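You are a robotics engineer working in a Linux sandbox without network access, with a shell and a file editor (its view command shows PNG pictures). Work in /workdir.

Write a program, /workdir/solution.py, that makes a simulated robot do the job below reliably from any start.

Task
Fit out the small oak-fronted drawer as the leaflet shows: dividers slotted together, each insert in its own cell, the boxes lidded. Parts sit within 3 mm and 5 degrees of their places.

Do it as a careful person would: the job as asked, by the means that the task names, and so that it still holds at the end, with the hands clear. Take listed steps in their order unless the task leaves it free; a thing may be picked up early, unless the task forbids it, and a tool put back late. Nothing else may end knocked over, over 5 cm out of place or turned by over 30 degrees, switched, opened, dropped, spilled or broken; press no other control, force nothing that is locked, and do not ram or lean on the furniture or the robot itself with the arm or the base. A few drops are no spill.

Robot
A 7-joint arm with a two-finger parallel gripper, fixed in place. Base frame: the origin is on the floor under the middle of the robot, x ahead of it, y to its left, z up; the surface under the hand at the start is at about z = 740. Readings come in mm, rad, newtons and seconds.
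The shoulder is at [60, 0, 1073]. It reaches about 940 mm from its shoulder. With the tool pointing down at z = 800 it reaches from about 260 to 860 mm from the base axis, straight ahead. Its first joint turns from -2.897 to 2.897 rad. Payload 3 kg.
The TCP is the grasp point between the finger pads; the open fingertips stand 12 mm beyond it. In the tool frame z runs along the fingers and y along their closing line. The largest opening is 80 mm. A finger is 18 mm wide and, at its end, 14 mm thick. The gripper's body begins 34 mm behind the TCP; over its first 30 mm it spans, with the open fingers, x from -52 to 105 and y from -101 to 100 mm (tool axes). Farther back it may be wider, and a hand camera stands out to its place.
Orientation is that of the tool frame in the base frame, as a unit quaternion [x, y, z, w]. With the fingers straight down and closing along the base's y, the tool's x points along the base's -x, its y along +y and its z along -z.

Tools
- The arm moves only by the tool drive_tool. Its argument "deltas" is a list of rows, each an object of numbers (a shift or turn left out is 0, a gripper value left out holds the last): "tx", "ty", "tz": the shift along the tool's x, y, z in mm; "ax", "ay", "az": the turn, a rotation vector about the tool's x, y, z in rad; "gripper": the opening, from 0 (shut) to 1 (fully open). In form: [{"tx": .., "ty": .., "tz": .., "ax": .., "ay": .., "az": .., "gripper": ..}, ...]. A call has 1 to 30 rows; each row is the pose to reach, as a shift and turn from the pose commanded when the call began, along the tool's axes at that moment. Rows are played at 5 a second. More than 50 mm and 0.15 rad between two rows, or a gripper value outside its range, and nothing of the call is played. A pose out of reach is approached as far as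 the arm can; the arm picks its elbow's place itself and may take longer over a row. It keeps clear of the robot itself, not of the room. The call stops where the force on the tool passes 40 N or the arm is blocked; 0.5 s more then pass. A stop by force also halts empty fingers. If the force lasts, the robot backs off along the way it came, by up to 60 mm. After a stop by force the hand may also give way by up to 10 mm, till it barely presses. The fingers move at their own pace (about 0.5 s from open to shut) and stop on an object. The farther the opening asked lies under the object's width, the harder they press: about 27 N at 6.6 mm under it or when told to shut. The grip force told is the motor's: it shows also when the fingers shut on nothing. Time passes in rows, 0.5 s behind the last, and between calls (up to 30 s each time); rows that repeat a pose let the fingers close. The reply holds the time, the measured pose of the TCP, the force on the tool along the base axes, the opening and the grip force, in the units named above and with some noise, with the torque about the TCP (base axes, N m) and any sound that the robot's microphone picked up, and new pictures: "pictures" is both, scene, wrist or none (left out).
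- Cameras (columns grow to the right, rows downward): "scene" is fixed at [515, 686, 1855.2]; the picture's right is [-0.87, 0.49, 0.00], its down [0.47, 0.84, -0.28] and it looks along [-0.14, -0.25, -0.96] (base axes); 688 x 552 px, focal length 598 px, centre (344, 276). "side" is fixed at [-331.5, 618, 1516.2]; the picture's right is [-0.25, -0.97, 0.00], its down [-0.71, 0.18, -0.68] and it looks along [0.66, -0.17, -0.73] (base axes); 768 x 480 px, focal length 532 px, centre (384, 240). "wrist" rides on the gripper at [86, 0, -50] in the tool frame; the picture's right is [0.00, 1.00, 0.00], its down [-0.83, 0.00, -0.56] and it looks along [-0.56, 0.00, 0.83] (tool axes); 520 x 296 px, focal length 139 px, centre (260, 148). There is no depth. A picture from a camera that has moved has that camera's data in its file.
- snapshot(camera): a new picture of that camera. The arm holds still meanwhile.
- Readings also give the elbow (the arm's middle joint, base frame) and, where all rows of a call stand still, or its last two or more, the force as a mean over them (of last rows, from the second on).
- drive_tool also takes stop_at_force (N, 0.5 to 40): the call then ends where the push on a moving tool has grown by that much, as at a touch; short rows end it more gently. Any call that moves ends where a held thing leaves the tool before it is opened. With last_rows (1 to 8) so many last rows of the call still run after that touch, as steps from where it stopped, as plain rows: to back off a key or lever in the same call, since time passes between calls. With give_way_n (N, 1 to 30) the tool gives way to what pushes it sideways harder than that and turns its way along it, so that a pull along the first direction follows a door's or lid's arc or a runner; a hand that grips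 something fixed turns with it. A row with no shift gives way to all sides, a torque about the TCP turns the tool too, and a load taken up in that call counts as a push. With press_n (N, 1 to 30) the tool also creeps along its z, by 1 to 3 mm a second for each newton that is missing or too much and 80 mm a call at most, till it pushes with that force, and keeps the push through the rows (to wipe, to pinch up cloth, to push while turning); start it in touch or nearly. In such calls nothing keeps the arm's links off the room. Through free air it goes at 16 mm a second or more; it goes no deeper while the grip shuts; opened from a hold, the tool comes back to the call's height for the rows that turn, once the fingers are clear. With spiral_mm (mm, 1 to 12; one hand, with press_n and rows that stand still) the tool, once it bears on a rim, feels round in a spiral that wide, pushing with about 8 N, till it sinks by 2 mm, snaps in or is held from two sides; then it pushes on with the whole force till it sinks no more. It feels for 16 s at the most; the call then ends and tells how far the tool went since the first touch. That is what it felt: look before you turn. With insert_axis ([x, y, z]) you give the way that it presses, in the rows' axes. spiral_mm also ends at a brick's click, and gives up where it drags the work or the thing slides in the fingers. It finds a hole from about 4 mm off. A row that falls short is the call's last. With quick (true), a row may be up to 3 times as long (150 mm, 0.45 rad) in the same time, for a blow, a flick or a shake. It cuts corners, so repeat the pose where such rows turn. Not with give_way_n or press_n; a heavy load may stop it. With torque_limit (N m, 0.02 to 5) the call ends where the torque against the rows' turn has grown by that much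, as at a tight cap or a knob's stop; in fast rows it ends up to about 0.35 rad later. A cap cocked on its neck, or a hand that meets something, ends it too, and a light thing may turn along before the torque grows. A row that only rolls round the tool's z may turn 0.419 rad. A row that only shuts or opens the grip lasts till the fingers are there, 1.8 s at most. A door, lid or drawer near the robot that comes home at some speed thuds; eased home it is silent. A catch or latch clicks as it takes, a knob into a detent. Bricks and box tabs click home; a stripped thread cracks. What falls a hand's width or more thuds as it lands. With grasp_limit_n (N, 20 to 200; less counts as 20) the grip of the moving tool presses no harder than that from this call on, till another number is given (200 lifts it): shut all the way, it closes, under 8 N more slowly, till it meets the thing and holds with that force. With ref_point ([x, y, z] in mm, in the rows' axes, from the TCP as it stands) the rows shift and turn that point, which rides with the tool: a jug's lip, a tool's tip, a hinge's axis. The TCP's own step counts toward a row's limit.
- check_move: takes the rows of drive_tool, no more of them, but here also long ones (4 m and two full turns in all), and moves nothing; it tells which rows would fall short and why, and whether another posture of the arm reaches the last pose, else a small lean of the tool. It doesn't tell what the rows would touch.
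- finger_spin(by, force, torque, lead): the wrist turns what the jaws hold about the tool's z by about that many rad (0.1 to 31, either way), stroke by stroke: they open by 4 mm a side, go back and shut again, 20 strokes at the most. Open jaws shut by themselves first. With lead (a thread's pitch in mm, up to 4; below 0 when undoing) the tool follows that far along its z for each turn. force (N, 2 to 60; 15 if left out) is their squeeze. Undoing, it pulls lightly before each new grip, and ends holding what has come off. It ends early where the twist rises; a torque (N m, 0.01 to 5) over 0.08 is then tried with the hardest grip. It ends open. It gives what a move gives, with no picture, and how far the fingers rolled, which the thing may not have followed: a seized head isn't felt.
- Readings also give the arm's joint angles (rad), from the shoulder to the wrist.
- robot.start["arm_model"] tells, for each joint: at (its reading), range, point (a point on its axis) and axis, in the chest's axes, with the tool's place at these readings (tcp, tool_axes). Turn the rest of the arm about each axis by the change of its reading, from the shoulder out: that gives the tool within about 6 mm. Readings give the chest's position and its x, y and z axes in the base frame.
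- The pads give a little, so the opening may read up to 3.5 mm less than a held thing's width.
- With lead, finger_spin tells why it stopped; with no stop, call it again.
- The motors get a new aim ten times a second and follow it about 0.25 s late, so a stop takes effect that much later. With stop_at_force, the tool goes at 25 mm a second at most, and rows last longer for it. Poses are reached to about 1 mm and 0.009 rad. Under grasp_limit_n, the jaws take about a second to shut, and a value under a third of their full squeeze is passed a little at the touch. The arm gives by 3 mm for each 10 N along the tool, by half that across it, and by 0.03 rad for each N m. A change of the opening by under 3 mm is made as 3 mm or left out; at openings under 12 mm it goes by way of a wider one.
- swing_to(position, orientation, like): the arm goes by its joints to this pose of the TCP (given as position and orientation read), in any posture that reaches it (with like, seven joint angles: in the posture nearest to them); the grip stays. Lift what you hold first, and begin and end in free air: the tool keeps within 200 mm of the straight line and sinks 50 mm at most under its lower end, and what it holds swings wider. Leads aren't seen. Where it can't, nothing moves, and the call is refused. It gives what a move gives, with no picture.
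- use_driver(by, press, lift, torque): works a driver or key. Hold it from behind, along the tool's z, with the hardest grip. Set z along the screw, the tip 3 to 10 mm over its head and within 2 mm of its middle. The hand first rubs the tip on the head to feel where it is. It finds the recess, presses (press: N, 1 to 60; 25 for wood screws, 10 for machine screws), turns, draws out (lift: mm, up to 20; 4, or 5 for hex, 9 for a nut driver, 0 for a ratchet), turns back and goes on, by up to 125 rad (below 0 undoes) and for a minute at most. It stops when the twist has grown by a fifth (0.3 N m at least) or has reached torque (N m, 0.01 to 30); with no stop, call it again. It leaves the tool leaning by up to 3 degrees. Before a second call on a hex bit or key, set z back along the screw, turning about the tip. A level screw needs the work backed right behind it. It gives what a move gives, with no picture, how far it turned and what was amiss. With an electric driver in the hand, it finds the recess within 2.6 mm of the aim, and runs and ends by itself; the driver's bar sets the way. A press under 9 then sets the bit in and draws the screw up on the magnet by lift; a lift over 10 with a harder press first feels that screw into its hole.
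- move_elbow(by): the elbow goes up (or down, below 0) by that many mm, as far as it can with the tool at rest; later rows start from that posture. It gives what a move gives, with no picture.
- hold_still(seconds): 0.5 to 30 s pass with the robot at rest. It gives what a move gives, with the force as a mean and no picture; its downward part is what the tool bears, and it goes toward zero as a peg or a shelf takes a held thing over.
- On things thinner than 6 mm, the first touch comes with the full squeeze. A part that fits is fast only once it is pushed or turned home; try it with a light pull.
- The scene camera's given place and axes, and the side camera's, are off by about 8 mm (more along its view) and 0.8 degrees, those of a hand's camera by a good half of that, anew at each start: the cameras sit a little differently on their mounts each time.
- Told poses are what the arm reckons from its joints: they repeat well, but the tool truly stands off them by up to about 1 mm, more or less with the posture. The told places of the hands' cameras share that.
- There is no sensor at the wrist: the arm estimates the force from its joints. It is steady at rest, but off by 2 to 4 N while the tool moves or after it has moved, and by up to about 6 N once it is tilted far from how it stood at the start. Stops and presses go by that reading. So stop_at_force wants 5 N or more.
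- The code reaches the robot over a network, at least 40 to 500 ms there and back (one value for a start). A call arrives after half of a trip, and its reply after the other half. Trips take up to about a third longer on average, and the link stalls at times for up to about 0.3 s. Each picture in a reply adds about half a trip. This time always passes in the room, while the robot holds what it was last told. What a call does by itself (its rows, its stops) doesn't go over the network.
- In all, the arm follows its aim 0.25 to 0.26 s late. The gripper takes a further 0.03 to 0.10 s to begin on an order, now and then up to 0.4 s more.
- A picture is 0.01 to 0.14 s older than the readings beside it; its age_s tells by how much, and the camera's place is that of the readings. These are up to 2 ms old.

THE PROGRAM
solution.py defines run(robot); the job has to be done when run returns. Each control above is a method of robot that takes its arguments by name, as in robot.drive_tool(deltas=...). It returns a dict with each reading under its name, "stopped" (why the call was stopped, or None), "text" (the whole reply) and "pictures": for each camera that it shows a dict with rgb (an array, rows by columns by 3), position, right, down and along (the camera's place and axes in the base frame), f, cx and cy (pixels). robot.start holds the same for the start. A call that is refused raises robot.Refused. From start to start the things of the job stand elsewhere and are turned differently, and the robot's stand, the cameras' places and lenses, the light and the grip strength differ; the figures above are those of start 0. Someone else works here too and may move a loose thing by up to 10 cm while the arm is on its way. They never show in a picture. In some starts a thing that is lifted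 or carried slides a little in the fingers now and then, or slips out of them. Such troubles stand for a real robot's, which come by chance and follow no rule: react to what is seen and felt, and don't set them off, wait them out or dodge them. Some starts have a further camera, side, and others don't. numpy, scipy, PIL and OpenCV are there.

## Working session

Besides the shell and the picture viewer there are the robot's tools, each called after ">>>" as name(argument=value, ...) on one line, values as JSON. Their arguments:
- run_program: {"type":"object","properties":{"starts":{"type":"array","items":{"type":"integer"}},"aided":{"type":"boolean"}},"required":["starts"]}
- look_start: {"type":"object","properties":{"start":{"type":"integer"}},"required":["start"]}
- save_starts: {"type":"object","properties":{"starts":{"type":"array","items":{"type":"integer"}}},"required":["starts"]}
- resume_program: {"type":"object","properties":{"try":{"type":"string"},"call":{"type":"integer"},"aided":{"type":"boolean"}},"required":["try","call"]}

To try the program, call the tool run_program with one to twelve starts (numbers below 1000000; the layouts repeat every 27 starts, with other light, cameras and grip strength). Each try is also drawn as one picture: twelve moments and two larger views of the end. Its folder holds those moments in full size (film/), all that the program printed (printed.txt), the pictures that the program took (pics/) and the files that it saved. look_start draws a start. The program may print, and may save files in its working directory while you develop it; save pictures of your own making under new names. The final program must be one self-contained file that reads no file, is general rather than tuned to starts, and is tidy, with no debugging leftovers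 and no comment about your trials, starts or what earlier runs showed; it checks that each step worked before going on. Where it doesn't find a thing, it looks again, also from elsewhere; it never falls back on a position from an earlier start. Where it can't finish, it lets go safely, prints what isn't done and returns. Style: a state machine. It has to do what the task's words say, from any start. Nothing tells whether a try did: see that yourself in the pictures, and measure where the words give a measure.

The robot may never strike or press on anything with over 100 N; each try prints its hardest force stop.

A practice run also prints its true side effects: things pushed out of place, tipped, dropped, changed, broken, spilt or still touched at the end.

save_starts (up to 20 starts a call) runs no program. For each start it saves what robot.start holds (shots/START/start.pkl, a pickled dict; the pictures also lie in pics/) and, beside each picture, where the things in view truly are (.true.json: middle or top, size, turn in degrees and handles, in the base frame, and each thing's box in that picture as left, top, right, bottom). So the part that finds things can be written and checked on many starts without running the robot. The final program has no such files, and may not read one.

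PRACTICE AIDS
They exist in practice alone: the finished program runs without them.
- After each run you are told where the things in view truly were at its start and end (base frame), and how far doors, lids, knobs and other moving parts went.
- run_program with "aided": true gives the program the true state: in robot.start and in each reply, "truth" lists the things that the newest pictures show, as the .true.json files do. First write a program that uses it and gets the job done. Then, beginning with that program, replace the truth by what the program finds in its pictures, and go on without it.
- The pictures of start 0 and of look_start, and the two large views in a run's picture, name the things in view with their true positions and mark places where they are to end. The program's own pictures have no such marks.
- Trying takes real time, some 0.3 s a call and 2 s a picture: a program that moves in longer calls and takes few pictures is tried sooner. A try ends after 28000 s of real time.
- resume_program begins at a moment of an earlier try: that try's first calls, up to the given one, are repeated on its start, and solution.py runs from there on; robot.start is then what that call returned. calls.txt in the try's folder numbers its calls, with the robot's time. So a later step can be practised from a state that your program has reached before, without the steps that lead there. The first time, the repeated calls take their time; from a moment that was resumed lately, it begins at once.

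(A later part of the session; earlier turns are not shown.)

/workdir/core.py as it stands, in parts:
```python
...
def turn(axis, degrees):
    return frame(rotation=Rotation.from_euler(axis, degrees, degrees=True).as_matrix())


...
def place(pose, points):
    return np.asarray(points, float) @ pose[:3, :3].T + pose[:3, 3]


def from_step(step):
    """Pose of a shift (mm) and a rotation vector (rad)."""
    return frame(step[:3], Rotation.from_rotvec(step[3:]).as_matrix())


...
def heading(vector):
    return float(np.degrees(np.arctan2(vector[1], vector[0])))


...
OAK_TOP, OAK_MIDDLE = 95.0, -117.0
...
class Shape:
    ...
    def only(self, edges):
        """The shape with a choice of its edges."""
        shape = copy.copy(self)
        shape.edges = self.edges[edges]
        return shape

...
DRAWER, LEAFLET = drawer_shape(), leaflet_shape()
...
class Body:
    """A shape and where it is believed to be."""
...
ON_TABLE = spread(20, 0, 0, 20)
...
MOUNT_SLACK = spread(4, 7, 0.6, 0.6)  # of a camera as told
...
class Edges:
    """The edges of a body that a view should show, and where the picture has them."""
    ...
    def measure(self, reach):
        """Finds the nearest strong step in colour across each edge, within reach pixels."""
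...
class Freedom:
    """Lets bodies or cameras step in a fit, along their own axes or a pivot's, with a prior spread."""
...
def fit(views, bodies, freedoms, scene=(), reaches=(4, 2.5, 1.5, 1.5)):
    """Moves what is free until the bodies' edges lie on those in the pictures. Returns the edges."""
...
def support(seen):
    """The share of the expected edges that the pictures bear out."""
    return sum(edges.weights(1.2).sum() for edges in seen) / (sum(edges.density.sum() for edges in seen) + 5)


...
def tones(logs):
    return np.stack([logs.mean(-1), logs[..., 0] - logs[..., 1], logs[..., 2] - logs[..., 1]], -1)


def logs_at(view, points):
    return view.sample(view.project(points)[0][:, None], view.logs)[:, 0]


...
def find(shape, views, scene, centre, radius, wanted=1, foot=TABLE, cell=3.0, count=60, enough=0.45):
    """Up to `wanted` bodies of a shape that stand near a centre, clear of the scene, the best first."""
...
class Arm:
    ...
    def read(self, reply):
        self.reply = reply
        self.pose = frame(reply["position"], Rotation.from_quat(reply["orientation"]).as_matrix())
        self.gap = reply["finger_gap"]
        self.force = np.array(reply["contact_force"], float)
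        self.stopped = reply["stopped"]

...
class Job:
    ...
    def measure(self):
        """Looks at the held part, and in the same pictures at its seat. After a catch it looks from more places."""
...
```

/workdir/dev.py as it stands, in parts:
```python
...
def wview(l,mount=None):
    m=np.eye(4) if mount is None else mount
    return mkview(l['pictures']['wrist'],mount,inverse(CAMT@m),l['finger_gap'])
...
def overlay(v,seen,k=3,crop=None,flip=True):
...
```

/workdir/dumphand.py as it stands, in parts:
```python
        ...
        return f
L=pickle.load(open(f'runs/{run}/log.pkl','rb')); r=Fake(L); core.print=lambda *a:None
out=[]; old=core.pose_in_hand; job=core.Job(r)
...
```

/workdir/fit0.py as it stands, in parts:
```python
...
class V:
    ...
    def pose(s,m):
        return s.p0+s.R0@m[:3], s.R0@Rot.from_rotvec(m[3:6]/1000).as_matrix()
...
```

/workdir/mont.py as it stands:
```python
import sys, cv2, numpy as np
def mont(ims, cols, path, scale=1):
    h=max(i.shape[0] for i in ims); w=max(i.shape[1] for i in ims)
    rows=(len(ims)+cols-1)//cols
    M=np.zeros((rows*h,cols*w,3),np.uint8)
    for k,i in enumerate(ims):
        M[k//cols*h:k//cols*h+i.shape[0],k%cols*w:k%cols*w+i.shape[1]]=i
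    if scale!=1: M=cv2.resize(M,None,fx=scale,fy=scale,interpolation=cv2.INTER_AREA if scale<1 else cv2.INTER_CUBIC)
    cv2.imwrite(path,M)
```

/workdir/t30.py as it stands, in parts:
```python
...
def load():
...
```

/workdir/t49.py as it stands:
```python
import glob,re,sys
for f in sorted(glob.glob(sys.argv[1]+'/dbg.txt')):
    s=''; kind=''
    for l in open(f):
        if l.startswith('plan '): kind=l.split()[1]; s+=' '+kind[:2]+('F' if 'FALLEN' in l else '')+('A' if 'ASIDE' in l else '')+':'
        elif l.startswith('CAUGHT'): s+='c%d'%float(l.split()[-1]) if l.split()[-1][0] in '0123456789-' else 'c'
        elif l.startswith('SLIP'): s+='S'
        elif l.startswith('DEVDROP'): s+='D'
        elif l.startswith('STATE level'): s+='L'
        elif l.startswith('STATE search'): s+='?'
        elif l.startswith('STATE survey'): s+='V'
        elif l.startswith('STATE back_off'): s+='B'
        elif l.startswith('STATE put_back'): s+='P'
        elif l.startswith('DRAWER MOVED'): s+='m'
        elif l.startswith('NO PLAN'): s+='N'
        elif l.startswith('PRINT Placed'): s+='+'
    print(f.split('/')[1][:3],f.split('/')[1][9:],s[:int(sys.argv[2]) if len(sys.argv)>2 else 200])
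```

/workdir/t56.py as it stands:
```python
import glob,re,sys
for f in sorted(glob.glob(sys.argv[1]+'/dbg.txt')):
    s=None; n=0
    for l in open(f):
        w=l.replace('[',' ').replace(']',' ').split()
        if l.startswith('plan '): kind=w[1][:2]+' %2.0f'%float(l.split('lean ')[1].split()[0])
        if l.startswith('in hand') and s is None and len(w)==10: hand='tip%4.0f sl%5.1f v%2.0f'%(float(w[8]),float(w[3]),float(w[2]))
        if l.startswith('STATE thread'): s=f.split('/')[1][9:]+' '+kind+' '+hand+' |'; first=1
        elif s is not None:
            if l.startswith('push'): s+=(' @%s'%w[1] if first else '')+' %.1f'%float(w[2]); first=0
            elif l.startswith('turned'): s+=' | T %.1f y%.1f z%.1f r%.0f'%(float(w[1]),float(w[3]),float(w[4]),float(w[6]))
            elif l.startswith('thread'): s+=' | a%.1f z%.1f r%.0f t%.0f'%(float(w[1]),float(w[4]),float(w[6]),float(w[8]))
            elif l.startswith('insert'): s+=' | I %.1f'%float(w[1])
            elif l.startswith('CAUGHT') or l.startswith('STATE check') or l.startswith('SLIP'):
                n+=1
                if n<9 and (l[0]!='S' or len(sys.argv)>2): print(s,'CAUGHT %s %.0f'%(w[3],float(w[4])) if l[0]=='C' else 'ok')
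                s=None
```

>>> run_program(starts=[212,213,214,215,216,217,218,219,220,202], aided=true)

```text
start 212: the program ran to its end; ended at 948 s after 357 calls; force stops 0; side effects: none; picture: runs/030_start212/film.png
truly, at the start (base frame, mm): long divider middle [108.0, 740.0, 766.0], turned 45.0 degrees; long divider middle [197.0, 651.0, 766.0], turned 45.0 degrees; short divider middle [78.0, 770.0, 766.0], turned 45.0 degrees; short divider middle [138.0, 711.0, 766.0], turned 45.0 degrees; short divider middle [168.0, 681.0, 766.0], turned 45.0 degrees; walnut box middle [589.0, 332.0, 768.0], turned 15.0 degrees; walnut lid middle [257.0, 356.0, 754.0], turned 50.0 degrees; walnut box middle [815.0, 437.0, 768.0], turned 147.0 degrees; walnut lid middle [596.0, 168.0, 754.0], turned -145.0 degrees; walnut box middle [667.0, 252.0, 768.0], turned 133.0 degrees; walnut lid middle [707.0, 131.0, 754.0], turned 92.0 degrees; steel brush cup middle [657.0, 427.0, 783.0], turned -49.0 degrees; cherry lipstick block middle [455.0, 291.0, 774.0], turned -38.0 degrees; steel brush cup middle [518.0, 567.0, 783.0], turned 40.0 degrees; cherry lipstick block middle [648.0, 44.0, 774.0], turned 21.0 degrees; black ring stand middle [403.0, 227.0, 776.0], turned -36.0 degrees
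truly, at the end (base frame, mm): long divider middle [338.0, 480.0, 768.0], turned 135.0 degrees; long divider middle [385.0, 527.0, 768.0], turned 135.0 degrees; short divider middle [408.0, 456.0, 768.0], turned -135.0 degrees; short divider middle [362.0, 504.0, 768.0], turned -135.0 degrees; short divider middle [316.0, 551.0, 768.0], turned -135.0 degrees; walnut box middle [338.0, 432.0, 776.0], turned -45.0 degrees; walnut lid middle [339.0, 527.0, 811.0], turned 135.0 degrees; walnut box middle [338.0, 527.0, 776.0], turned -135.0 degrees; walnut lid middle [338.0, 432.0, 811.0], turned -135.0 degrees; walnut box middle [431.0, 432.0, 776.0], turned -135.0 degrees; walnut lid middle [431.0, 431.0, 811.0], turned 135.0 degrees; steel brush cup middle [478.0, 480.0, 791.0], turned -50.0 degrees; cherry lipstick block middle [386.0, 574.0, 782.0], turned -45.0 degrees; steel brush cup middle [340.0, 620.0, 791.0], turned 87.0 degrees; cherry lipstick block middle [431.0, 527.0, 782.0], turned 45.0 degrees; black ring stand middle [246.0, 526.0, 784.0], turned 45.0 degrees
The drawer is fitted out.
cpu 100 calls 358

start 213: the program ran to its end; ended at 965 s after 370 calls; force stops 0; side effects: none; picture: runs/030_start213/film.png
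truly, at the start (base frame, mm): long divider middle [108.0, 740.0, 766.0], turned 45.0 degrees; long divider middle [197.0, 651.0, 766.0], turned 45.0 degrees; short divider middle [79.0, 770.0, 766.0], turned 45.0 degrees; short divider middle [138.0, 711.0, 766.0], turned 45.0 degrees; short divider middle [168.0, 681.0, 766.0], turned 45.0 degrees; walnut box middle [539.0, 385.0, 768.0], turned -35.0 degrees; walnut lid middle [431.0, 207.0, 754.0], turned 37.0 degrees; walnut box middle [613.0, 485.0, 768.0], turned 100.0 degrees; walnut lid middle [779.0, 307.0, 754.0], turned 120.0 degrees; walnut box middle [740.0, 469.0, 768.0], turned 156.0 degrees; walnut lid middle [536.0, 182.0, 754.0], turned 140.0 degrees; steel brush cup middle [448.0, 660.0, 783.0], turned -35.0 degrees; cherry lipstick block middle [495.0, 296.0, 774.0], turned -45.0 degrees; steel brush cup middle [675.0, 364.0, 783.0], turned -45.0 degrees; cherry lipstick block middle [671.0, 147.0, 774.0], turned -101.0 degrees; black ring stand middle [614.0, 283.0, 776.0], turned 76.0 degrees
truly, at the end (base frame, mm): long divider middle [339.0, 480.0, 768.0], turned 135.0 degrees; long divider middle [386.0, 526.0, 768.0], turned 135.0 degrees; short divider middle [409.0, 456.0, 768.0], turned 45.0 degrees; short divider middle [316.0, 550.0, 768.0], turned -135.0 degrees; short divider middle [363.0, 503.0, 768.0], turned -135.0 degrees; walnut box middle [338.0, 432.0, 776.0], turned -135.0 degrees; walnut lid middle [339.0, 432.0, 811.0], turned 45.0 degrees; walnut box middle [434.0, 433.0, 776.0], turned 135.0 degrees; walnut lid middle [340.0, 526.0, 811.0], turned -135.0 degrees; walnut box middle [340.0, 526.0, 776.0], turned -135.0 degrees; walnut lid middle [434.0, 434.0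, 811.0], turned 135.0 degrees; steel brush cup middle [340.0, 620.0, 791.0], turned -9.0 degrees; cherry lipstick block middle [386.0, 574.0, 782.0], turned -45.0 degrees; steel brush cup middle [479.0, 479.0, 791.0], turned -44.0 degrees; cherry lipstick block middle [433.0, 526.0, 782.0], turned -45.0 degrees; black ring stand middle [246.0, 526.0, 784.0], turned 135.0 degrees
The drawer is fitted out.
cpu 120 calls 371

start 214: the program ran to its end; ended at 732 s after 278 calls; force stops 0; side effects: none; picture: runs/030_start214/film.png
truly, at the start (base frame, mm): long divider middle [179.0, 740.0, 766.0], turned 45.0 degrees; long divider middle [268.0, 651.0, 766.0], turned 45.0 degrees; short divider middle [149.0, 770.0, 766.0], turned 45.0 degrees; short divider middle [209.0, 711.0, 766.0], turned 45.0 degrees; short divider middle [238.0, 681.0, 766.0], turned 45.0 degrees; walnut box middle [767.0, 417.0, 768.0], turned 62.0 degrees; walnut lid middle [339.0, 353.0, 754.0], turned 41.0 degrees; walnut box middle [676.0, 309.0, 768.0], turned -58.0 degrees; walnut lid middle [576.0, 283.0, 754.0], turned -50.0 degrees; walnut box middle [786.0, 248.0, 768.0], turned 18.0 degrees; walnut lid middle [598.0, 71.0, 754.0], turned -134.0 degrees; steel brush cup middle [679.0, 495.0, 783.0], turned -45.0 degrees; cherry lipstick block middle [608.0, 377.0, 774.0], turned -67.0 degrees; steel brush cup middle [841.0, 329.0, 783.0], turned 164.0 degrees; cherry lipstick block middle [735.0, 71.0, 774.0], turned -72.0 degrees; black ring stand middle [642.0, 213.0, 776.0], turned -115.0 degrees
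truly, at the end (base frame, mm): long divider middle [408.0, 479.0, 768.0], turned 135.0 degrees; long divider middle [456.0, 526.0, 768.0], turned 135.0 degrees; short divider middle [479.0, 456.0, 768.0], turned 45.0 degrees; short divider middle [386.0, 550.0, 768.0], turned -135.0 degrees; short divider middle [432.0, 502.0, 768.0], turned -135.0 degrees; walnut box middle [409.0, 527.0, 776.0], turned 135.0 degrees; walnut lid middle [409.0, 528.0, 811.0], turned 135.0 degrees; walnut box middle [408.0, 432.0, 776.0], turned -45.0 degrees; walnut lid middle [409.0, 431.0, 811.0], turned -45.0 degrees; walnut box middle [502.0, 432.0, 776.0], turned 135.0 degrees; walnut lid middle [502.0, 432.0, 811.0], turned -135.0 degrees; steel brush cup middle [409.0, 619.0, 791.0], turned -36.0 degrees; cherry lipstick block middle [456.0, 572.0, 782.0], turned -45.0 degrees; steel brush cup middle [549.0, 479.0, 791.0], turned -164.0 degrees; cherry lipstick block middle [503.0, 526.0, 782.0], turned -45.0 degrees; black ring stand middle [316.0, 526.0, 784.0], turned -45.0 degrees
The drawer is fitted out.
cpu 69 calls 279

start 215: the program ran to its end; ended at 920 s after 311 calls; force stops 0; side effects: none; picture: runs/030_start215/film.png
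truly, at the start (base frame, mm): long divider middle [214.0, 634.0, 766.0], turned 45.0 degrees; long divider middle [303.0, 545.0, 766.0], turned 45.0 degrees; short divider middle [185.0, 664.0, 766.0], turned 45.0 degrees; short divider middle [244.0, 605.0, 766.0], turned 45.0 degrees; short divider middle [274.0, 575.0, 766.0], turned 45.0 degrees; walnut box middle [646.0, 471.0, 768.0], turned 48.0 degrees; walnut lid middle [466.0, 145.0, 754.0], turned -32.0 degrees; walnut box middle [716.0, 163.0, 768.0], turned 48.0 degrees; walnut lid middle [550.0, 106.0, 754.0], turned 47.0 degrees; walnut box middle [903.0, 198.0, 768.0], turned -162.0 degrees; walnut lid middle [683.0, -59.0, 754.0], turned -56.0 degrees; steel brush cup middle [859.0, 380.0, 783.0], turned 123.0 degrees; cherry lipstick block middle [592.0, 209.0, 774.0], turned -33.0 degrees; steel brush cup middle [664.0, 269.0, 783.0], turned -112.0 degrees; cherry lipstick block middle [647.0, 75.0, 774.0], turned 123.0 degrees; black ring stand middle [751.0, 31.0, 776.0], turned -154.0 degrees
truly, at the end (base frame, mm): long divider middle [445.0, 372.0, 768.0], turned 135.0 degrees; long divider middle [492.0, 418.0, 768.0], turned 135.0 degrees; short divider middle [515.0, 348.0, 768.0], turned -135.0 degrees; short divider middle [422.0, 442.0, 768.0], turned -135.0 degrees; short divider middle [469.0, 395.0, 768.0], turned 45.0 degrees; walnut box middle [445.0, 324.0, 776.0], turned 44.0 degrees; walnut lid middle [445.0, 323.0, 811.0], turned -46.0 degrees; walnut box middle [539.0, 324.0, 776.0], turned 45.0 degrees; walnut lid middle [539.0, 324.0, 811.0], turned 135.0 degrees; walnut box middle [446.0, 418.0, 776.0], turned -45.0 degrees; walnut lid middle [446.0, 417.0, 811.0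], turned -45.0 degrees; steel brush cup middle [585.0, 371.0, 791.0], turned 143.0 degrees; cherry lipstick block middle [493.0, 465.0, 782.0], turned -45.0 degrees; steel brush cup middle [446.0, 511.0, 791.0], turned -97.0 degrees; cherry lipstick block middle [539.0, 417.0, 782.0], turned 135.0 degrees; black ring stand middle [353.0, 418.0, 784.0], turned -45.0 degrees
The drawer is fitted out.
cpu 89 calls 312

start 216: the program ran to its end; ended at 1085 s after 328 calls; force stops 0; side effects: none; picture: runs/030_start216/film.png
truly, at the start (base frame, mm): long divider middle [108.0, 740.0, 766.0], turned 45.0 degrees; long divider middle [197.0, 651.0, 766.0], turned 45.0 degrees; short divider middle [78.0, 770.0, 766.0], turned 45.0 degrees; short divider middle [138.0, 711.0, 766.0], turned 45.0 degrees; short divider middle [168.0, 681.0, 766.0], turned 45.0 degrees; walnut box middle [787.0, 499.0, 768.0], turned 119.0 degrees; walnut lid middle [380.0, 222.0, 754.0], turned 126.0 degrees; walnut box middle [600.0, 53.0, 768.0], turned 58.0 degrees; walnut lid middle [506.0, 100.0, 754.0], turned 52.0 degrees; walnut box middle [713.0, 213.0, 768.0], turned -29.0 degrees; walnut lid middle [665.0, 118.0, 754.0], turned 46.0 degrees; steel brush cup middle [534.0, 360.0, 783.0], turned 65.0 degrees; cherry lipstick block middle [471.0, 264.0, 774.0], turned -144.0 degrees; steel brush cup middle [702.0, 322.0, 783.0], turned 51.0 degrees; cherry lipstick block middle [613.0, 172.0, 774.0], turned -42.0 degrees; black ring stand middle [583.0, 254.0, 776.0], turned -38.0 degrees
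truly, at the end (base frame, mm): long divider middle [339.0, 479.0, 768.0], turned 135.0 degrees; long divider middle [385.0, 526.0, 768.0], turned 135.0 degrees; short divider middle [409.0, 456.0, 768.0], turned -135.0 degrees; short divider middle [316.0, 549.0, 768.0], turned -135.0 degrees; short divider middle [362.0, 503.0, 768.0], turned -135.0 degrees; walnut box middle [339.0, 527.0, 776.0], turned -134.0 degrees; walnut lid middle [339.0, 527.0, 811.0], turned -134.0 degrees; walnut box middle [433.0, 432.0, 776.0], turned 135.0 degrees; walnut lid middle [338.0, 432.0, 811.0], turned 135.0 degrees; walnut box middle [338.0, 432.0, 776.0], turned -45.0 degrees; walnut lid middle [433.0, 432.0, 811.0], turned 45.0 degrees; steel brush cup middle [535.0, 362.0, 783.0], turned 66.0 degrees; cherry lipstick block middle [386.0, 573.0, 782.0], turned -135.0 degrees; steel brush cup middle [702.0, 322.0, 783.0], turned 51.0 degrees; cherry lipstick block middle [553.0, 267.0, 769.0], turned -128.0 degrees; black ring stand middle [246.0, 525.0, 784.0], turned 45.0 degrees
Cannot go on: the block at (33, 66) was not found, reached or got in, in 8 tries
Not done: block at (33, 66); cup at (-99, 66); cup at (99, 66)
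cpu 606 calls 329

start 217: the program ran to its end; ended at 373 s after 115 calls; force stops 0; side effects: none; picture: runs/030_start217/film.png
truly, at the start (base frame, mm): long divider middle [38.0, 670.0, 766.0], turned 45.0 degrees; long divider middle [127.0, 581.0, 766.0], turned 45.0 degrees; short divider middle [8.0, 699.0, 766.0], turned 45.0 degrees; short divider middle [67.0, 640.0, 766.0], turned 45.0 degrees; short divider middle [97.0, 610.0, 766.0], turned 45.0 degrees; walnut box middle [445.0, 250.0, 768.0], turned -54.0 degrees; walnut lid middle [505.0, 184.0, 754.0], turned 67.0 degrees; walnut box middle [571.0, -39.0, 768.0], turned -116.0 degrees; walnut lid middle [361.0, 181.0, 754.0], turned -21.0 degrees; walnut box middle [511.0, 322.0, 768.0], turned -140.0 degrees; walnut lid middle [438.0, 100.0, 754.0], turned -29.0 degrees; steel brush cup middle [655.0, 368.0, 783.0], turned -125.0 degrees; cherry lipstick block middle [790.0, 235.0, 774.0], turned -86.0 degrees; steel brush cup middle [625.0, 242.0, 783.0], turned -23.0 degrees; cherry lipstick block middle [549.0, 98.0, 774.0], turned 135.0 degrees; black ring stand middle [645.0, 58.0, 776.0], turned -26.0 degrees
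truly, at the end (base frame, mm): long divider middle [268.0, 408.0, 768.0], turned 135.0 degrees; long divider middle [314.0, 455.0, 768.0], turned 135.0 degrees; short divider middle [338.0, 385.0, 768.0], turned -135.0 degrees; short divider middle [67.0, 640.0, 766.0], turned 45.0 degrees; short divider middle [97.0, 454.0, 838.0], turned 100.0 degrees; walnut box middle [445.0, 250.0, 768.0], turned -54.0 degrees; walnut lid middle [505.0, 184.0, 754.0], turned 67.0 degrees; walnut box middle [571.0, -39.0, 768.0], turned -116.0 degrees; walnut lid middle [361.0, 181.0, 754.0], turned -21.0 degrees; walnut box middle [511.0, 322.0, 768.0], turned -140.0 degrees; walnut lid middle [438.0, 100.0, 754.0], turned -29.0 degrees; steel brush cup middle [655.0, 368.0, 783.0], turned -125.0 degrees; cherry lipstick block middle [790.0, 235.0, 774.0], turned -86.0 degrees; steel brush cup middle [625.0, 242.0, 783.0], turned -23.0 degrees; cherry lipstick block middle [549.0, 98.0, 774.0], turned 135.0 degrees; black ring stand middle [645.0, 58.0, 776.0], turned -26.0 degrees
Cannot go on: the short divider at (0, 0) was not found, reached or got in, in 8 tri
Not done: short divider at (0, 0); short divider at (-66, 0); box at (
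cpu 63 calls 116

start 218: the program ran to its end; ended at 1806 s after 546 calls; force stops 0; side effects: none; picture: runs/030_start218/film.png
truly, at the start (base frame, mm): long divider middle [108.0, 599.0, 766.0], turned 45.0 degrees; long divider middle [197.0, 510.0, 766.0], turned 45.0 degrees; short divider middle [78.0, 629.0, 766.0], turned 45.0 degrees; short divider middle [138.0, 569.0, 766.0], turned 45.0 degrees; short divider middle [168.0, 540.0, 766.0], turned 45.0 degrees; walnut box middle [525.0, 222.0, 768.0], turned -47.0 degrees; walnut lid middle [423.0, 90.0, 754.0], turned -108.0 degrees; walnut box middle [631.0, 129.0, 768.0], turned -9.0 degrees; walnut lid middle [535.0, -53.0, 754.0], turned -151.0 degrees; walnut box middle [753.0, 316.0, 768.0], turned -165.0 degrees; walnut lid middle [686.0, -6.0, 754.0], turned 97.0 degrees; steel brush cup middle [625.0, 304.0, 783.0], turned -63.0 degrees; cherry lipstick block middle [501.0, 133.0, 774.0], turned -40.0 degrees; steel brush cup middle [824.0, 61.0, 783.0], turned 25.0 degrees; cherry lipstick block middle [481.0, 15.0, 774.0], turned -56.0 degrees; black ring stand middle [560.0, 78.0, 776.0], turned -44.0 degrees
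truly, at the end (base frame, mm): long divider middle [338.0, 337.0, 768.0], turned 135.0 degrees; long divider middle [385.0, 383.0, 768.0], turned 135.0 degrees; short divider middle [408.0, 313.0, 768.0], turned -135.0 degrees; short divider middle [315.0, 407.0, 768.0], turned -135.0 degrees; short divider middle [362.0, 360.0, 768.0], turned 45.0 degrees; walnut box middle [338.0, 383.0, 776.0], turned 45.0 degrees; walnut lid middle [338.0, 292.0, 811.0], turned -135.0 degrees; walnut box middle [338.0, 291.0, 776.0], turned -45.0 degrees; walnut lid middle [338.0, 382.0, 811.0], turned 135.0 degrees; walnut box middle [431.0, 289.0, 776.0], turned -45.0 degrees; walnut lid middle [431.0, 289.0, 811.0], turned 135.0 degrees; steel brush cup middle [339.0, 476.0, 791.0], turned -32.0 degrees; cherry lipstick block middle [385.0, 429.0, 782.0], turned -45.0 degrees; steel brush cup middle [739.0, 109.0, 769.0], turned 60.0 degrees; cherry lipstick block middle [432.0, 383.0, 782.0], turned -45.0 degrees; black ring stand middle [245.0, 383.0, 784.0], turned 44.0 degrees
Cannot go on: the cup at (99, 66) was not found, reached or got in, in 8 tries
Not done: cup at (99, 66)
cpu 360 calls 547

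start 219: the program ran to its end; ended at 606 s after 245 calls; force stops 3, the hardest at 68 N; side effects: none; picture: runs/030_start219/film.png
truly, at the start (base frame, mm): long divider middle [179.0, 670.0, 766.0], turned 45.0 degrees; long divider middle [268.0, 581.0, 766.0], turned 45.0 degrees; short divider middle [149.0, 699.0, 766.0], turned 45.0 degrees; short divider middle [209.0, 640.0, 766.0], turned 45.0 degrees; short divider middle [238.0, 610.0, 766.0], turned 45.0 degrees; walnut box middle [778.0, 456.0, 768.0], turned 102.0 degrees; walnut lid middle [478.0, 172.0, 754.0], turned -45.0 degrees; walnut box middle [714.0, 214.0, 768.0], turned -30.0 degrees; walnut lid middle [527.0, 110.0, 754.0], turned 144.0 degrees; walnut box middle [855.0, 107.0, 768.0], turned 103.0 degrees; walnut lid middle [596.0, 54.0, 754.0], turned -61.0 degrees; steel brush cup middle [627.0, 310.0, 783.0], turned 99.0 degrees; cherry lipstick block middle [587.0, 195.0, 774.0], turned -24.0 degrees; steel brush cup middle [814.0, 238.0, 783.0], turned -46.0 degrees; cherry lipstick block middle [720.0, -8.0, 774.0], turned -33.0 degrees; black ring stand middle [663.0, 113.0, 776.0], turned 141.0 degrees
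truly, at the end (base frame, mm): long divider middle [455.0, 452.0, 768.0], turned 135.0 degrees; long divider middle [270.0, 582.0, 766.0], turned 45.0 degrees; short divider middle [149.0, 699.0, 766.0], turned 45.0 degrees; short divider middle [209.0, 640.0, 766.0], turned 45.0 degrees; short divider middle [238.0, 610.0, 766.0], turned 45.0 degrees; walnut box middle [778.0, 456.0, 768.0], turned 102.0 degrees; walnut lid middle [478.0, 172.0, 754.0], turned -45.0 degrees; walnut box middle [714.0, 214.0, 768.0], turned -30.0 degrees; walnut lid middle [527.0, 110.0, 754.0], turned 144.0 degrees; walnut box middle [855.0, 107.0, 768.0], turned 103.0 degrees; walnut lid middle [596.0, 54.0, 754.0], turned -61.0 degrees; steel brush cup middle [627.0, 310.0, 783.0], turned 99.0 degrees; cherry lipstick block middle [587.0, 195.0, 774.0], turned -24.0 degrees; steel brush cup middle [814.0, 238.0, 783.0], turned -46.0 degrees; cherry lipstick block middle [720.0, -8.0, 774.0], turned -33.0 degrees; black ring stand middle [663.0, 113.0, 776.0], turned 141.0 degrees
Cannot go on: the long divider at (0, 33) was not found, reached or got in, in 8 tri
Not done: long divider at (0, 33); short divider at (66, 0); short div
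cpu 53 calls 246

start 220: the program ran to its end; ended at 883 s after 133 calls; force stops 0; side effects: none; picture: runs/030_start220/film.png
truly, at the start (base frame, mm): long divider middle [108.0, 670.0, 766.0], turned 45.0 degrees; long divider middle [197.0, 580.0, 766.0], turned 45.0 degrees; short divider middle [79.0, 699.0, 766.0], turned 45.0 degrees; short divider middle [138.0, 640.0, 766.0], turned 45.0 degrees; short divider middle [168.0, 610.0, 766.0], turned 45.0 degrees; walnut box middle [605.0, 419.0, 768.0], turned 77.0 degrees; walnut lid middle [689.0, 194.0, 754.0], turned 41.0 degrees; walnut box middle [632.0, 281.0, 768.0], turned -79.0 degrees; walnut lid middle [451.0, 98.0, 754.0], turned -99.0 degrees; walnut box middle [774.0, 123.0, 768.0], turned -40.0 degrees; walnut lid middle [558.0, 8.0, 754.0], turned 94.0 degrees; steel brush cup middle [731.0, 460.0, 783.0], turned 161.0 degrees; cherry lipstick block middle [337.0, 208.0, 774.0], turned 47.0 degrees; steel brush cup middle [715.0, 322.0, 783.0], turned 49.0 degrees; cherry lipstick block middle [611.0, 96.0, 774.0], turned -42.0 degrees; black ring stand middle [495.0, 186.0, 776.0], turned 31.0 degrees
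truly, at the end (base frame, mm): long divider middle [338.0, 408.0, 768.0], turned 135.0 degrees; long divider middle [237.0, 554.0, 743.0], turned 42.0 degrees; short divider middle [79.0, 699.0, 766.0], turned 45.0 degrees; short divider middle [138.0, 640.0, 766.0], turned 45.0 degrees; short divider middle [168.0, 610.0, 766.0], turned 45.0 degrees; walnut box middle [605.0, 419.0, 768.0], turned 77.0 degrees; walnut lid middle [689.0, 194.0, 754.0], turned 41.0 degrees; walnut box middle [632.0, 281.0, 768.0], turned -79.0 degrees; walnut lid middle [451.0, 98.0, 754.0], turned -99.0 degrees; walnut box middle [774.0, 123.0, 768.0], turned -40.0 degrees; walnut lid middle [558.0, 8.0, 754.0], turned 94.0 degrees; steel brush cup middle [731.0, 460.0, 783.0], turned 161.0 degrees; cherry lipstick block middle [337.0, 208.0, 774.0], turned 47.0 degrees; steel brush cup middle [715.0, 322.0, 783.0], turned 49.0 degrees; cherry lipstick block middle [611.0, 96.0, 774.0], turned -42.0 degrees; black ring stand middle [495.0, 186.0, 776.0], turned 31.0 degrees
Cannot go on: the long divider at (0, 33) was not found, reached or got in, in 8 tri
Not done: long divider at (0, 33); short divider at (66, 0); short div
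cpu 707 calls 134

start 202: the program ran to its end; ended at 1055 s after 142 calls; force stops 0; side effects: none; picture: runs/030_start202/film.png
truly, at the start (base frame, mm): long divider middle [214.0, 634.0, 766.0], turned 45.0 degrees; long divider middle [303.0, 545.0, 766.0], turned 45.0 degrees; short divider middle [185.0, 664.0, 766.0], turned 45.0 degrees; short divider middle [244.0, 605.0, 766.0], turned 45.0 degrees; short divider middle [274.0, 575.0, 766.0], turned 45.0 degrees; walnut box middle [764.0, 248.0, 768.0], turned 69.0 degrees; walnut lid middle [520.0, 151.0, 754.0], turned -45.0 degrees; walnut box middle [661.0, 287.0, 768.0], turned -38.0 degrees; walnut lid middle [603.0, 81.0, 754.0], turned -60.0 degrees; walnut box middle [797.0, 152.0, 768.0], turned -32.0 degrees; walnut lid middle [708.0, -61.0, 754.0], turned -28.0 degrees; steel brush cup middle [730.0, 337.0, 783.0], turned -43.0 degrees; cherry lipstick block middle [596.0, 193.0, 774.0], turned -52.0 degrees; steel brush cup middle [931.0, 234.0, 783.0], turned 109.0 degrees; cherry lipstick block middle [737.0, 50.0, 774.0], turned 20.0 degrees; black ring stand middle [889.0, 108.0, 776.0], turned 155.0 degrees
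truly, at the end (base frame, mm): long divider middle [444.0, 372.0, 768.0], turned 135.0 degrees; long divider middle [369.0, 536.0, 743.0], turned 48.0 degrees; short divider middle [185.0, 664.0, 766.0], turned 45.0 degrees; short divider middle [244.0, 605.0, 766.0], turned 45.0 degrees; short divider middle [274.0, 575.0, 766.0], turned 45.0 degrees; walnut box middle [764.0, 248.0, 768.0], turned 69.0 degrees; walnut lid middle [520.0, 151.0, 754.0], turned -45.0 degrees; walnut box middle [661.0, 287.0, 768.0], turned -38.0 degrees; walnut lid middle [603.0, 81.0, 754.0], turned -60.0 degrees; walnut box middle [797.0, 152.0, 768.0], turned -32.0 degrees; walnut lid middle [708.0, -61.0, 754.0], turned -28.0 degrees; steel brush cup middle [730.0, 337.0, 783.0], turned -43.0 degrees; cherry lipstick block middle [596.0, 193.0, 774.0], turned -52.0 degrees; steel brush cup middle [931.0, 234.0, 783.0], turned 109.0 degrees; cherry lipstick block middle [737.0, 50.0, 774.0], turned 20.0 degrees; black ring stand middle [889.0, 108.0, 776.0], turned 155.0 degrees
Cannot go on: the long divider at (0, 33) was not found, reached or got in, in 8 tri
Not done: long divider at (0, 33); short divider at (66, 0); short div
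cpu 685 calls 143
```

```bash
cd /workdir; python3 t49.py 'runs/030_*' 250; python3 t56.py 'runs/030_*' | cut -c1-150; F='pic\|^lower\|approach \|^push\|in hand\|^sight\|STATE\|dump\|^turned\|^thread\|^gap'; for s in 217 219; do echo "== $s"; grep -v "$F" runs/030_start$s/dbg.txt | awk '/DEVDROP|SLIP/{f=1} f' | cut -c1-200 | head -34; done
```

```text
030 202 V lo:+ lo:DS?NVN?NVN?NVN?NV
030 212 V lo:+ lo:+ sh:DS? shFA:? shF:L+ sh:+ sh:c14Lm+ bo:+ bo:BV bo:+ bo:+ li:+ li:+ li:+ st:+ bl:S? bl:+ bl:+ cu:+ cu:+
030 213 V lo:+ lo:+ sh:DS? shFA:? shF:L+ sh:DS? sh:+ sh:m+ bo:DS? boF:+ bo:DS? bo:+ bo:+ li:+ li:+ li:DS? li:+ st:+ bl:+ bl:+ cu:+ cu:+
030 214 V lo:+ lo:+ sh:+ sh:+ sh:+ bo:+ bo:+ bo:DS? boF:+ li:+ li:m+ li:m+ st:+ bl:+ bl:+ cu:+ cu:+
030 215 V lo:+ lo:m+ sh:DS? shFA:? shF:L+ sh:+ sh:+ bo:+ bo:+ bo:+ li:+ li:+ li:+ st:+ bl:+ bl:+ cu:+ cu:+
030 216 V lo:+ lo:+ sh:+ sh:S? sh:+ sh:m+ bo:+ bo:+ bo:+ li:S? li:BV li:+ li:+ li:+ st:S? st:+ bl:+ bl:S?NVN?NVN?NVN?NV
030 217 V lo:+ lo:+ sh:+ sh:DS? shFA:? shF: shF: shF: shF: shF: shF:
030 218 V lo:+ lo:+ sh:DS? shFA:? shF:L+ sh:DS? shFA:? shF:L+ sh:+ bo:+ bo:+ bo:DS? boFA: bo:+ li:?m+ li:+ li:DS? li:+ st:+ bl:+ bl:+ cu:+ cu:DS?VNVN?VNVN?VNVN?VNV
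030 219 V lo:+ lo:c39Pm lo:c38P lo:c37P lo:c38P lo:c38P lo:c37P lo:c38P lo:c39Pm
030 220 V lo:c16L+ lo:DS?NVN?NVN?NVN?NV
212 sh  0 tip  -2 sl  0.0 v 0 | @1.5 0.6 1.6 | T -1.6 y0.3 z-2.5 r-8 | a3.5 z2.5 r-9 t-116 CAUGHT 0 15
219 lo  0 tip   1 sl  0.1 v 7 | @1.5 0.1 1.1 | T 0.7 y-0.3 z-0.0 r3 | a1.2 z0.2 r4 t-2 | I 18.5 CAUGHT 0 39
219 lo  0 tip   2 sl -0.1 v 7 | @1.5 0.3 1.2 | T 1.0 y-0.3 z-0.2 r-2 | a0.9 z-0.4 r-0 t2 | I 19.3 CAUGHT 0 39
219 lo 10 tip  -1 sl -0.1 v 8 | @1.5 -0.0 0.1 1.1 2.1 | T 1.1 y0.1 z0.5 r2 | a2.8 z0.0 r2 t-7 | I 20.1 CAUGHT 0 38
219 lo 10 tip   3 sl -0.2 v 6 | @1.5 -0.2 0.6 1.4 | T 1.7 y-0.3 z0.5 r-3 | a1.2 z-0.4 r1 t5 | I 19.6 CAUGHT 0 38
219 lo 10 tip  10 sl  0.7 v 6 | @1.5 0.7 1.7 | T 1.8 y0.1 z-0.4 r-5 | a0.2 z-0.0 r-0 t-4 | I 19.9 CAUGHT 0 38
219 lo 10 tip  19 sl -0.3 v 4 | @1.5 0.8 1.9 | T 1.4 y-0.3 z-0.6 r-1 | a0.5 z-0.5 r2 t0 | I 20.3 CAUGHT 0 38
219 lo  0 tip   7 sl  0.3 v 6 | @1.5 0.5 1.3 | T 1.0 y-0.4 z0.2 r-1 | a0.9 z0.1 r-1 t-11 | I 19.4 CAUGHT 0 39
220 lo  0 tip  -3 sl  0.0 v 0 | @1.5 0.5 0.4 1.4 | T 0.6 y-0.1 z-1.1 r-8 | a2.4 z0.7 r-6 t-3 | I 18.6 CAUGHT 0 17
== 217
DEVDROP short divider 25 30
SLIP short divider [ 214.18 -140.78  105.95] [-11.88  41.95 112.07]
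sits short divider at (0, 0) 5 False 0.17 [-0.69 -0.03  0.05 -6.19] 0.83 63.99 [   12.5    55.3    49.4  -563.9 -2055.6  2022.9]
SEARCH 5 0.83 [266.64 460.18 796.56] lean 92.38 [-36.97   4.5   56.56]
plan short divider at (0, 0) [259.44 478.82 797.39] FALLEN ASIDE [62.0, 180.0, 4.3] lean 3.89 (9.032276929215868, 0.0, 0.0) 90 margin 62.04
grasp 0.64 [ 1.28  0.21  0.48  4.17 -1.79 -1.54]
sits short divider at (0, 0) 5 False 0.1 [-1.32  0.17 -0.14 18.15] 0.77 98.73 [ -104.9   140.7    90.5 -1447.9  -758.2   746.8]
SEARCH 5 0.77 [ 96.25 453.03 838.28] lean 90.73 [-152.1  -121.31   98.28]
plan short divider at (0, 0) [115.94 456.53 838.54] FALLEN  [60.4, 180.0, 9.2] lean 64.73 (9.032276929215868, 0.0, -26) 0.0 margin 41.08
!! call 108 None ["out of reach, approached as far as the arm can: row 19 (row 19: the arm would meet the robot's body; short by 2.0 mm and 0.052 rad)"] [50.9, 440.8, 914.8] 80.0
elbow 105.28 78.86 [-0.12, -0.215, 2.066, 2.808, 0.915, -0.368, -1.805]
plan short divider at (0, 0) [115.94 456.53 838.54] FALLEN  [60.4, 180.0, 9.8] lean 65.15 (9.032276929215868, 0.0, -26) 0.0 margin 39.39
!! call 110 None ["out of reach, approached as far as the arm can: row 5 (row 5: the arm would meet the robot's body; short by 4.0 mm and 0.105 rad)"] [45.0, 438.2, 917.4] 80.0
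plan short divider at (0, 0) [115.94 456.53 838.54] FALLEN  [60.4, 0.0, 11.0] lean 65.13 (9.032276929215868, 0.0, -26) 0.0 margin 39.5
!! call 111 None ["out of reach, approached as far as the arm can: row 2 (row 2: the arm would meet the robot's body; short by 3.0 mm and 0.105 rad)"] [45.0, 438.2, 917.4] 80.0
plan short divider at (0, 0) [115.94 456.53 838.54] FALLEN  [60.4, 180.0, 12.2] lean 66.38 (9.032276929215868, 0.0, -26) 0.0 margin 34.5
!! call 112 None ["out of reach, approached as far as the arm can: row 2 (row 2: the arm would meet the robot's body; short by 3.0 mm and 0.07 rad)"] [45.0, 438.2, 917.4] 80.0
plan short divider at (0, 0) [115.94 456.53 838.54] FALLEN  [60.4, 0.0, 13.5] lean 66.32 (9.032276929215868, 0.0, 26) 0.0 margin 34.71
!! call 113 None ['out of reach, approached as far as the arm can: row 7 (row 7: joint 3, 7 at its end (1 is at the shoulder); short by 3.0 mm and 0.122 rad)'] [38.7, 438.5, 918.7] 80.0
plan short divider at (0, 0) [115.94 456.53 838.54] FALLEN  [60.4, 0.0, 13.6] lean 66.32 (9.032276929215868, 0.0, -26) 0.0 margin 34.71
!! call 114 None ["out of reach, approached as far as the arm can: row 4 (row 4: the arm would meet the robot's body; short by 1.0 mm and 0.052 rad)"] [35.3, 437.2, 920.7] 80.0
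PRINT Cannot go on: the short divider at (0, 0) was not found, reached or got in, in 8 tries
PRINT Not done: short divider at (0, 0); short divider at (-66, 0); box at (33, -66); box at (99, 0); box at (-33, 0); lid at (33, -66); lid at (99, 0); lid at (-33, 0); stand at (-99, -66); block at 
== 219
```

```bash
cd /workdir && F='^lower\|approach \|^push\|STATE\|dump\|^turned\|^thread\|^gap'; grep -v "$F" runs/030_start219/dbg.txt | cut -c1-220 | sed -n 1,40p
```

```text
fixed 1 [('drawer', 0.62, array([430.81, 427.52,   2.36])), ('leaflet', 0.76, array([534.72, 586.36,  -0.9 ]))]
mount 5 [ 1.7   2.6  12.82 -0.11  0.02  3.24] [0.65] [ 431.9   430.66  740.      0.      0.   2354.94]
survey 5 [('lo', 0.84, 269.0, 580.0), ('lo', 0.81, 180.0, 669.0), ('sh', 0.84, 239.0, 610.0), ('sh', 0.82, 150.0, 699.0), ('sh', 0.79, 209.0, 639.0), ('bo', 0.78, 715.0, 213.0), ('li', 0.85, 527.0, 108.0), ('li', 0.79, 5
survey 9 [('lo', 0.84, 269.0, 580.0), ('lo', 0.81, 180.0, 669.0), ('sh', 0.84, 239.0, 610.0), ('sh', 0.82, 150.0, 699.0), ('sh', 0.79, 209.0, 639.0), ('bo', 0.78, 715.0, 213.0), ('li', 0.85, 527.0, 108.0), ('li', 0.79, 5
plan long divider at (0, -33) [179.81 669.03 746.  ]   [18.0, 0.0, 11.3] lean 0.0 (16.327768673373726, 0.0, 0) 0.0 margin 69.21
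  pic 1
grasp 0.49 [ 0.2  -0.49  0.82  2.37 -0.15  1.52]
in hand 6.99 0.06 [-0.    0.19  0.   -0.1   3.49 -2.25]
  pic 2
sight 0.65 [-0.1 -0.2 -0.  -1.6 -1.6 -1. ]
in hand 6.04 0.0 [-0.   -0.01 -0.    0.01  0.61 -1.08]
  pic 3
insert -0.22 drop 21.0 [-0.3  0.7  1.8] 5.3
sight 0.69 [-0.8  0.7  0.6  0.1  1.3 -2.1] [-0.9 -0.2  0.2 -1.7  0.3 -2.1]
  pic 4
sits long divider at (0, -33) 2 True 0.68 [0.26 0.41 0.11 0.29] 0.67 0.34 [0.3 0.6 0.1 5.4 0.4 0.4]
  pic 5
PRINT Placed the long divider at (0, -33).
plan long divider at (0, 33) [268.16 580.41 746.  ]   [18.0, 0.0, 4.4] lean 0.0 (16.327768673373726, 0.0, 0) 0.0 margin 78.86
  pic 6
grasp 0.68 [-0.47  0.2  -0.45  2.2  -0.3   2.42]
in hand 6.57 0.06 [ 0.    0.23  0.   -0.05  0.8  -1.63]
  pic 7
sight 0.64 [-0.9  0.3  0.3 -1.2  0.6 -1.2]
in hand 5.76 0.0 [-0.    0.03 -0.    0.01 -1.59  0.7 ]
  pic 8
!! call 53 stopped in row 3: the force on the tool passed its limit at 54 N (the readings are from after the stop); the commanded pose is now the measured one [] [421.2, 393.5, 799.1] 5.9
insert 18.54 drop 0.0 [ 0.5  0.  -0.5] 5.9
CAUGHT long divider 0 39.46
DRAWER MOVED 0.66 [-0.97  1.31 -0.    0.    0.   -2.26]
sight 0.67 [-0.3  0.2 -0.1  1.4 -0.5 -1. ] [-0.  -0.   0.1  0.   0.1 -0. ]
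  pic 9
sits long divider at (0, -33) 2 True 0.68 [ 0.35  0.39 -0.19 -0.79] 0.68 1.08 [ 0.5  0.  -0.4 -8.  -5.   1.8]
  pic 10
plan long divider at (0, 33) [267.58 579.71 745.92]   [18.0, 180.0, 5.0] lean 0.0 (16.327768673373726, 0.0, 0) 0.0 margin 44.71
  pic 11
grasp 0.77 [ 0.58 -0.86 -0.42  0.48  0.11 -3.15]
in hand 6.84 -0.06 [ 0.    0.27  0.   -0.04  2.11 -1.82]
  pic 12
sight 0.65 [ 0.2 -0.1  0.1 -1.6  0.  -0.1]
```

```bash
cd /workdir && cat > t60.py <<'E'
from dev import *
import glob,sys
OAK=DRAWER.only(np.abs(DRAWER.edges[:,1]-OAK_MIDDLE)<9.5)
for f in ['runs/030_start219']+sorted(glob.glob('runs/028_*'))[:7]:
    L=pickle.load(open(f+'/log.pkl','rb')); v=wview(L[1][2]); t=open(f+'/dbg.txt').read().split('mount')[1].split('\n')[0].replace('[',' ').replace(']',' ').split()
    c=np.array(list(map(float,t[-6:-3]))); F=find(DRAWER,[v],[],c,120,cell=4,count=6,enough=.3); out=[]
    for flip in (0,180):
        b=Body(DRAWER,F[0].pose@turn('z',flip)); fr=Freedom([v],MOUNT_SLACK); told=v.pose
        s=fit([v],[b],[Freedom([b],ON_TABLE),fr],reaches=(6,4,2.5,1.5)); o=Body(OAK,b.pose)
        out+=[support(s),support([Edges(v,o,[]).measure(1.5)])]; v.pose=told
    print(f[-3:],round(F[0].score,2),round(heading(F[0].pose[:3,0])),np.round(out,2))
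    if '219' in f: cv2.imwrite('v/a.png',overlay(v,[Edges(v,F[0],[]).measure(1.5)],2))
E
rm -f v/a.png; python3 t60.py
```

```text
219 0.45 -45 [0.68 0.76 0.37 0.29]
200 0.53 -45 [0.53 0.63 0.45 0.27]
201 0.68 -45 [0.68 0.73 0.64 0.58]
202 0.42 -45 [0.6  0.67 0.35 0.3 ]
203 0.8 -45 [0.8  0.84 0.64 0.28]
204 0.61 135 [0.62 0.32 0.74 0.81]
205 0.7 -45 [0.7  0.75 0.61 0.37]
206 0.57 -45 [0.57 0.63 0.48 0.09]
```

View /workdir/v/a.png

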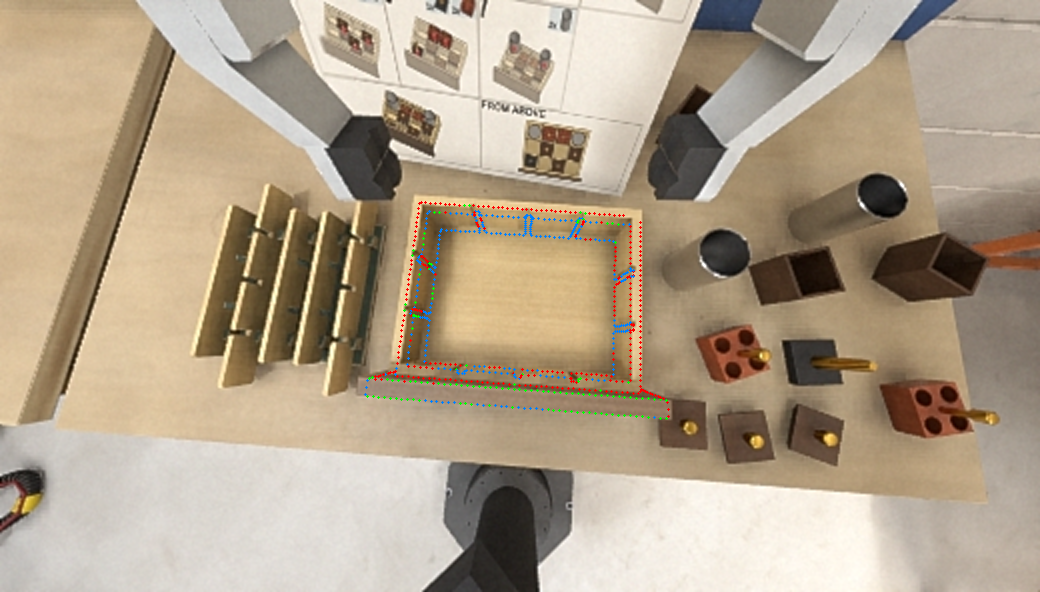

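```bash
cd /workdir && cat > t60.py <<'E'
from dev import *
import glob,sys
out=[]
for f in sorted(glob.glob('runs/0[23][089]_*/log.pkl')):
    L=pickle.load(open(f,'rb')); v=wview(L[1][2]); t=open(f[:-7]+'dbg.txt').read().split('mount')[1].split('\n')[0].replace('[',' ').replace(']',' ').split()
    P=from_step(np.array(list(map(float,t[-6:])))/MRAD); r=[]
    for flip in (0,180):
        r.append(np.median(tones(logs_at(v,place(P@turn('z',flip),[(x,OAK_MIDDLE,OAK_TOP) for x in range(-140,141,20)])))@(-1,3,0)))
    out.append('%s %.2f'%(f.split('/')[1][9:],r[0]-r[1]))
print(*out,sep=', ')
E
python3 t60.py; for s in 220 202 216 218; do grep "SEARCH" runs/030_start$s/dbg.txt | tail -4 | cut -c1-120; grep SLIP runs/030_start$s/dbg.txt | tail -1; done; ls runs/030_start2{20,02,16,18}/search* | tr '\n' ' ' | sed 's|runs/030_start||g'
python3 - <<'E'
import glob,cv2,pickle
from mont import mont
ims=[]
for s in (220,202,216,218):
    d=pickle.load(open(sorted(glob.glob(f'runs/030_start{s}/search*'))[-1],'rb'))
    ims+=[v['rgb'][::-1,::-1,::-1].copy() for v in d['views'][1:4:2]]
mont(ims,2,'v/a.png',1.1)
E
```

```text
108 0.34, 116 -0.25, 118 0.25, 121 0.23, 124 0.16, 127 0.56, 131 0.16, 43 0.12, 200 0.20, 201 0.41, 202 0.25, 203 0.13, 204 0.29, 205 0.28, 206 0.19, 207 0.29, 208 0.28, 209 0.20, 210 0.26, 211 0.30, 202 0.26, 212 0.16, 213 0.20, 214 0.24, 215 0.06, 216 0.29, 217 0.27, 218 0.11, 219 -0.18, 220 0.13
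SEARCH 5 0.89 [237.02 554.4  743.67] lean 88.97 [-174.41   -0.66    3.67]
SEARCH 5 0.89 [236.9  554.63 743.36] lean 89.06 [-174.65   -0.58    3.36]
SEARCH 5 0.89 [236.89 554.6  743.38] lean 89.16 [-174.64   -0.61    3.38]
SEARCH 5 0.89 [236.93 554.62 743.36] lean 89.34 [-174.63   -0.58    3.36]
SLIP long divider [ 43.66 -29.28 106.81] [-169.52    0.    112.23]
SEARCH 5 0.84 [368.21 535.11 743.45] lean 89.46 [-167.96   29.43    3.45]
SEARCH 5 0.83 [368.16 535.07 743.45] lean 90.98 [-167.96   29.37    3.45]
SEARCH 5 0.83 [368.13 535.08 743.49] lean 91.29 [-167.99   29.36    3.49]
SEARCH 5 0.83 [368.16 535.04 743.47] lean 91.52 [-167.95   29.35    3.47]
SLIP long divider [ 72.28 -44.58 106.48] [-138.22    9.15  112.32]
SEARCH 5 0.45 [523.33 290.71 768.82] lean 90.46 [262.98 -36.53  28.82]
SEARCH 5 0.58 [523.29 290.74 768.51] lean 90.09 [262.94 -36.54  28.51]
SEARCH 5 0.57 [523.18 290.82 768.75] lean 90.0 [262.81 -36.56  28.75]
SEARCH 5 0.58 [523.3  290.92 768.8 ] lean 90.06 [262.82 -36.41  28.8 ]
SLIP block [-84.74 166.17 112.88] [232.88   1.34 112.66]
SEARCH 5 0.28 [745.25 147.16 780.8 ] lean 103.03 [419.96 124.15  40.8 ]
SEARCH 5 0.31 [741.28 139.85 781.29] lean 84.98 [422.38 116.19  41.29]
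SEARCH 5 0.28 [745.23 147.05 780.98] lean 102.71 [420.02 124.06  40.98]
SEARCH 5 0.32 [476.59 332.59 815.88] lean 3.88 [99.31 62.92 75.88]
SLIP cup [-19.35  14.88 110.9 ] [512.89 115.62 111.43]
202/search008.pkl 202/search014.pkl 202/search020.pkl 202/search026.pkl 216/search017.pkl 216/search046.pkl 216/search065.pkl 216/search078.pkl 216/search083.pkl 216/search088.pkl 216/search093.pkl 218/search013.pkl 218/search019.pkl 218/search032.pkl 218/search038.pkl 218/search065.pkl 218/search081.pkl 218/search092.pkl 218/search119.pkl 218/search124.pkl 218/search129.pkl 218/search134.pkl 218/search139.pkl 218/search144.pkl 218/search149.pkl 218/search154.pkl 220/search009.pkl 220/search015.pkl 220/search021.pkl 220/search027.pkl 
```

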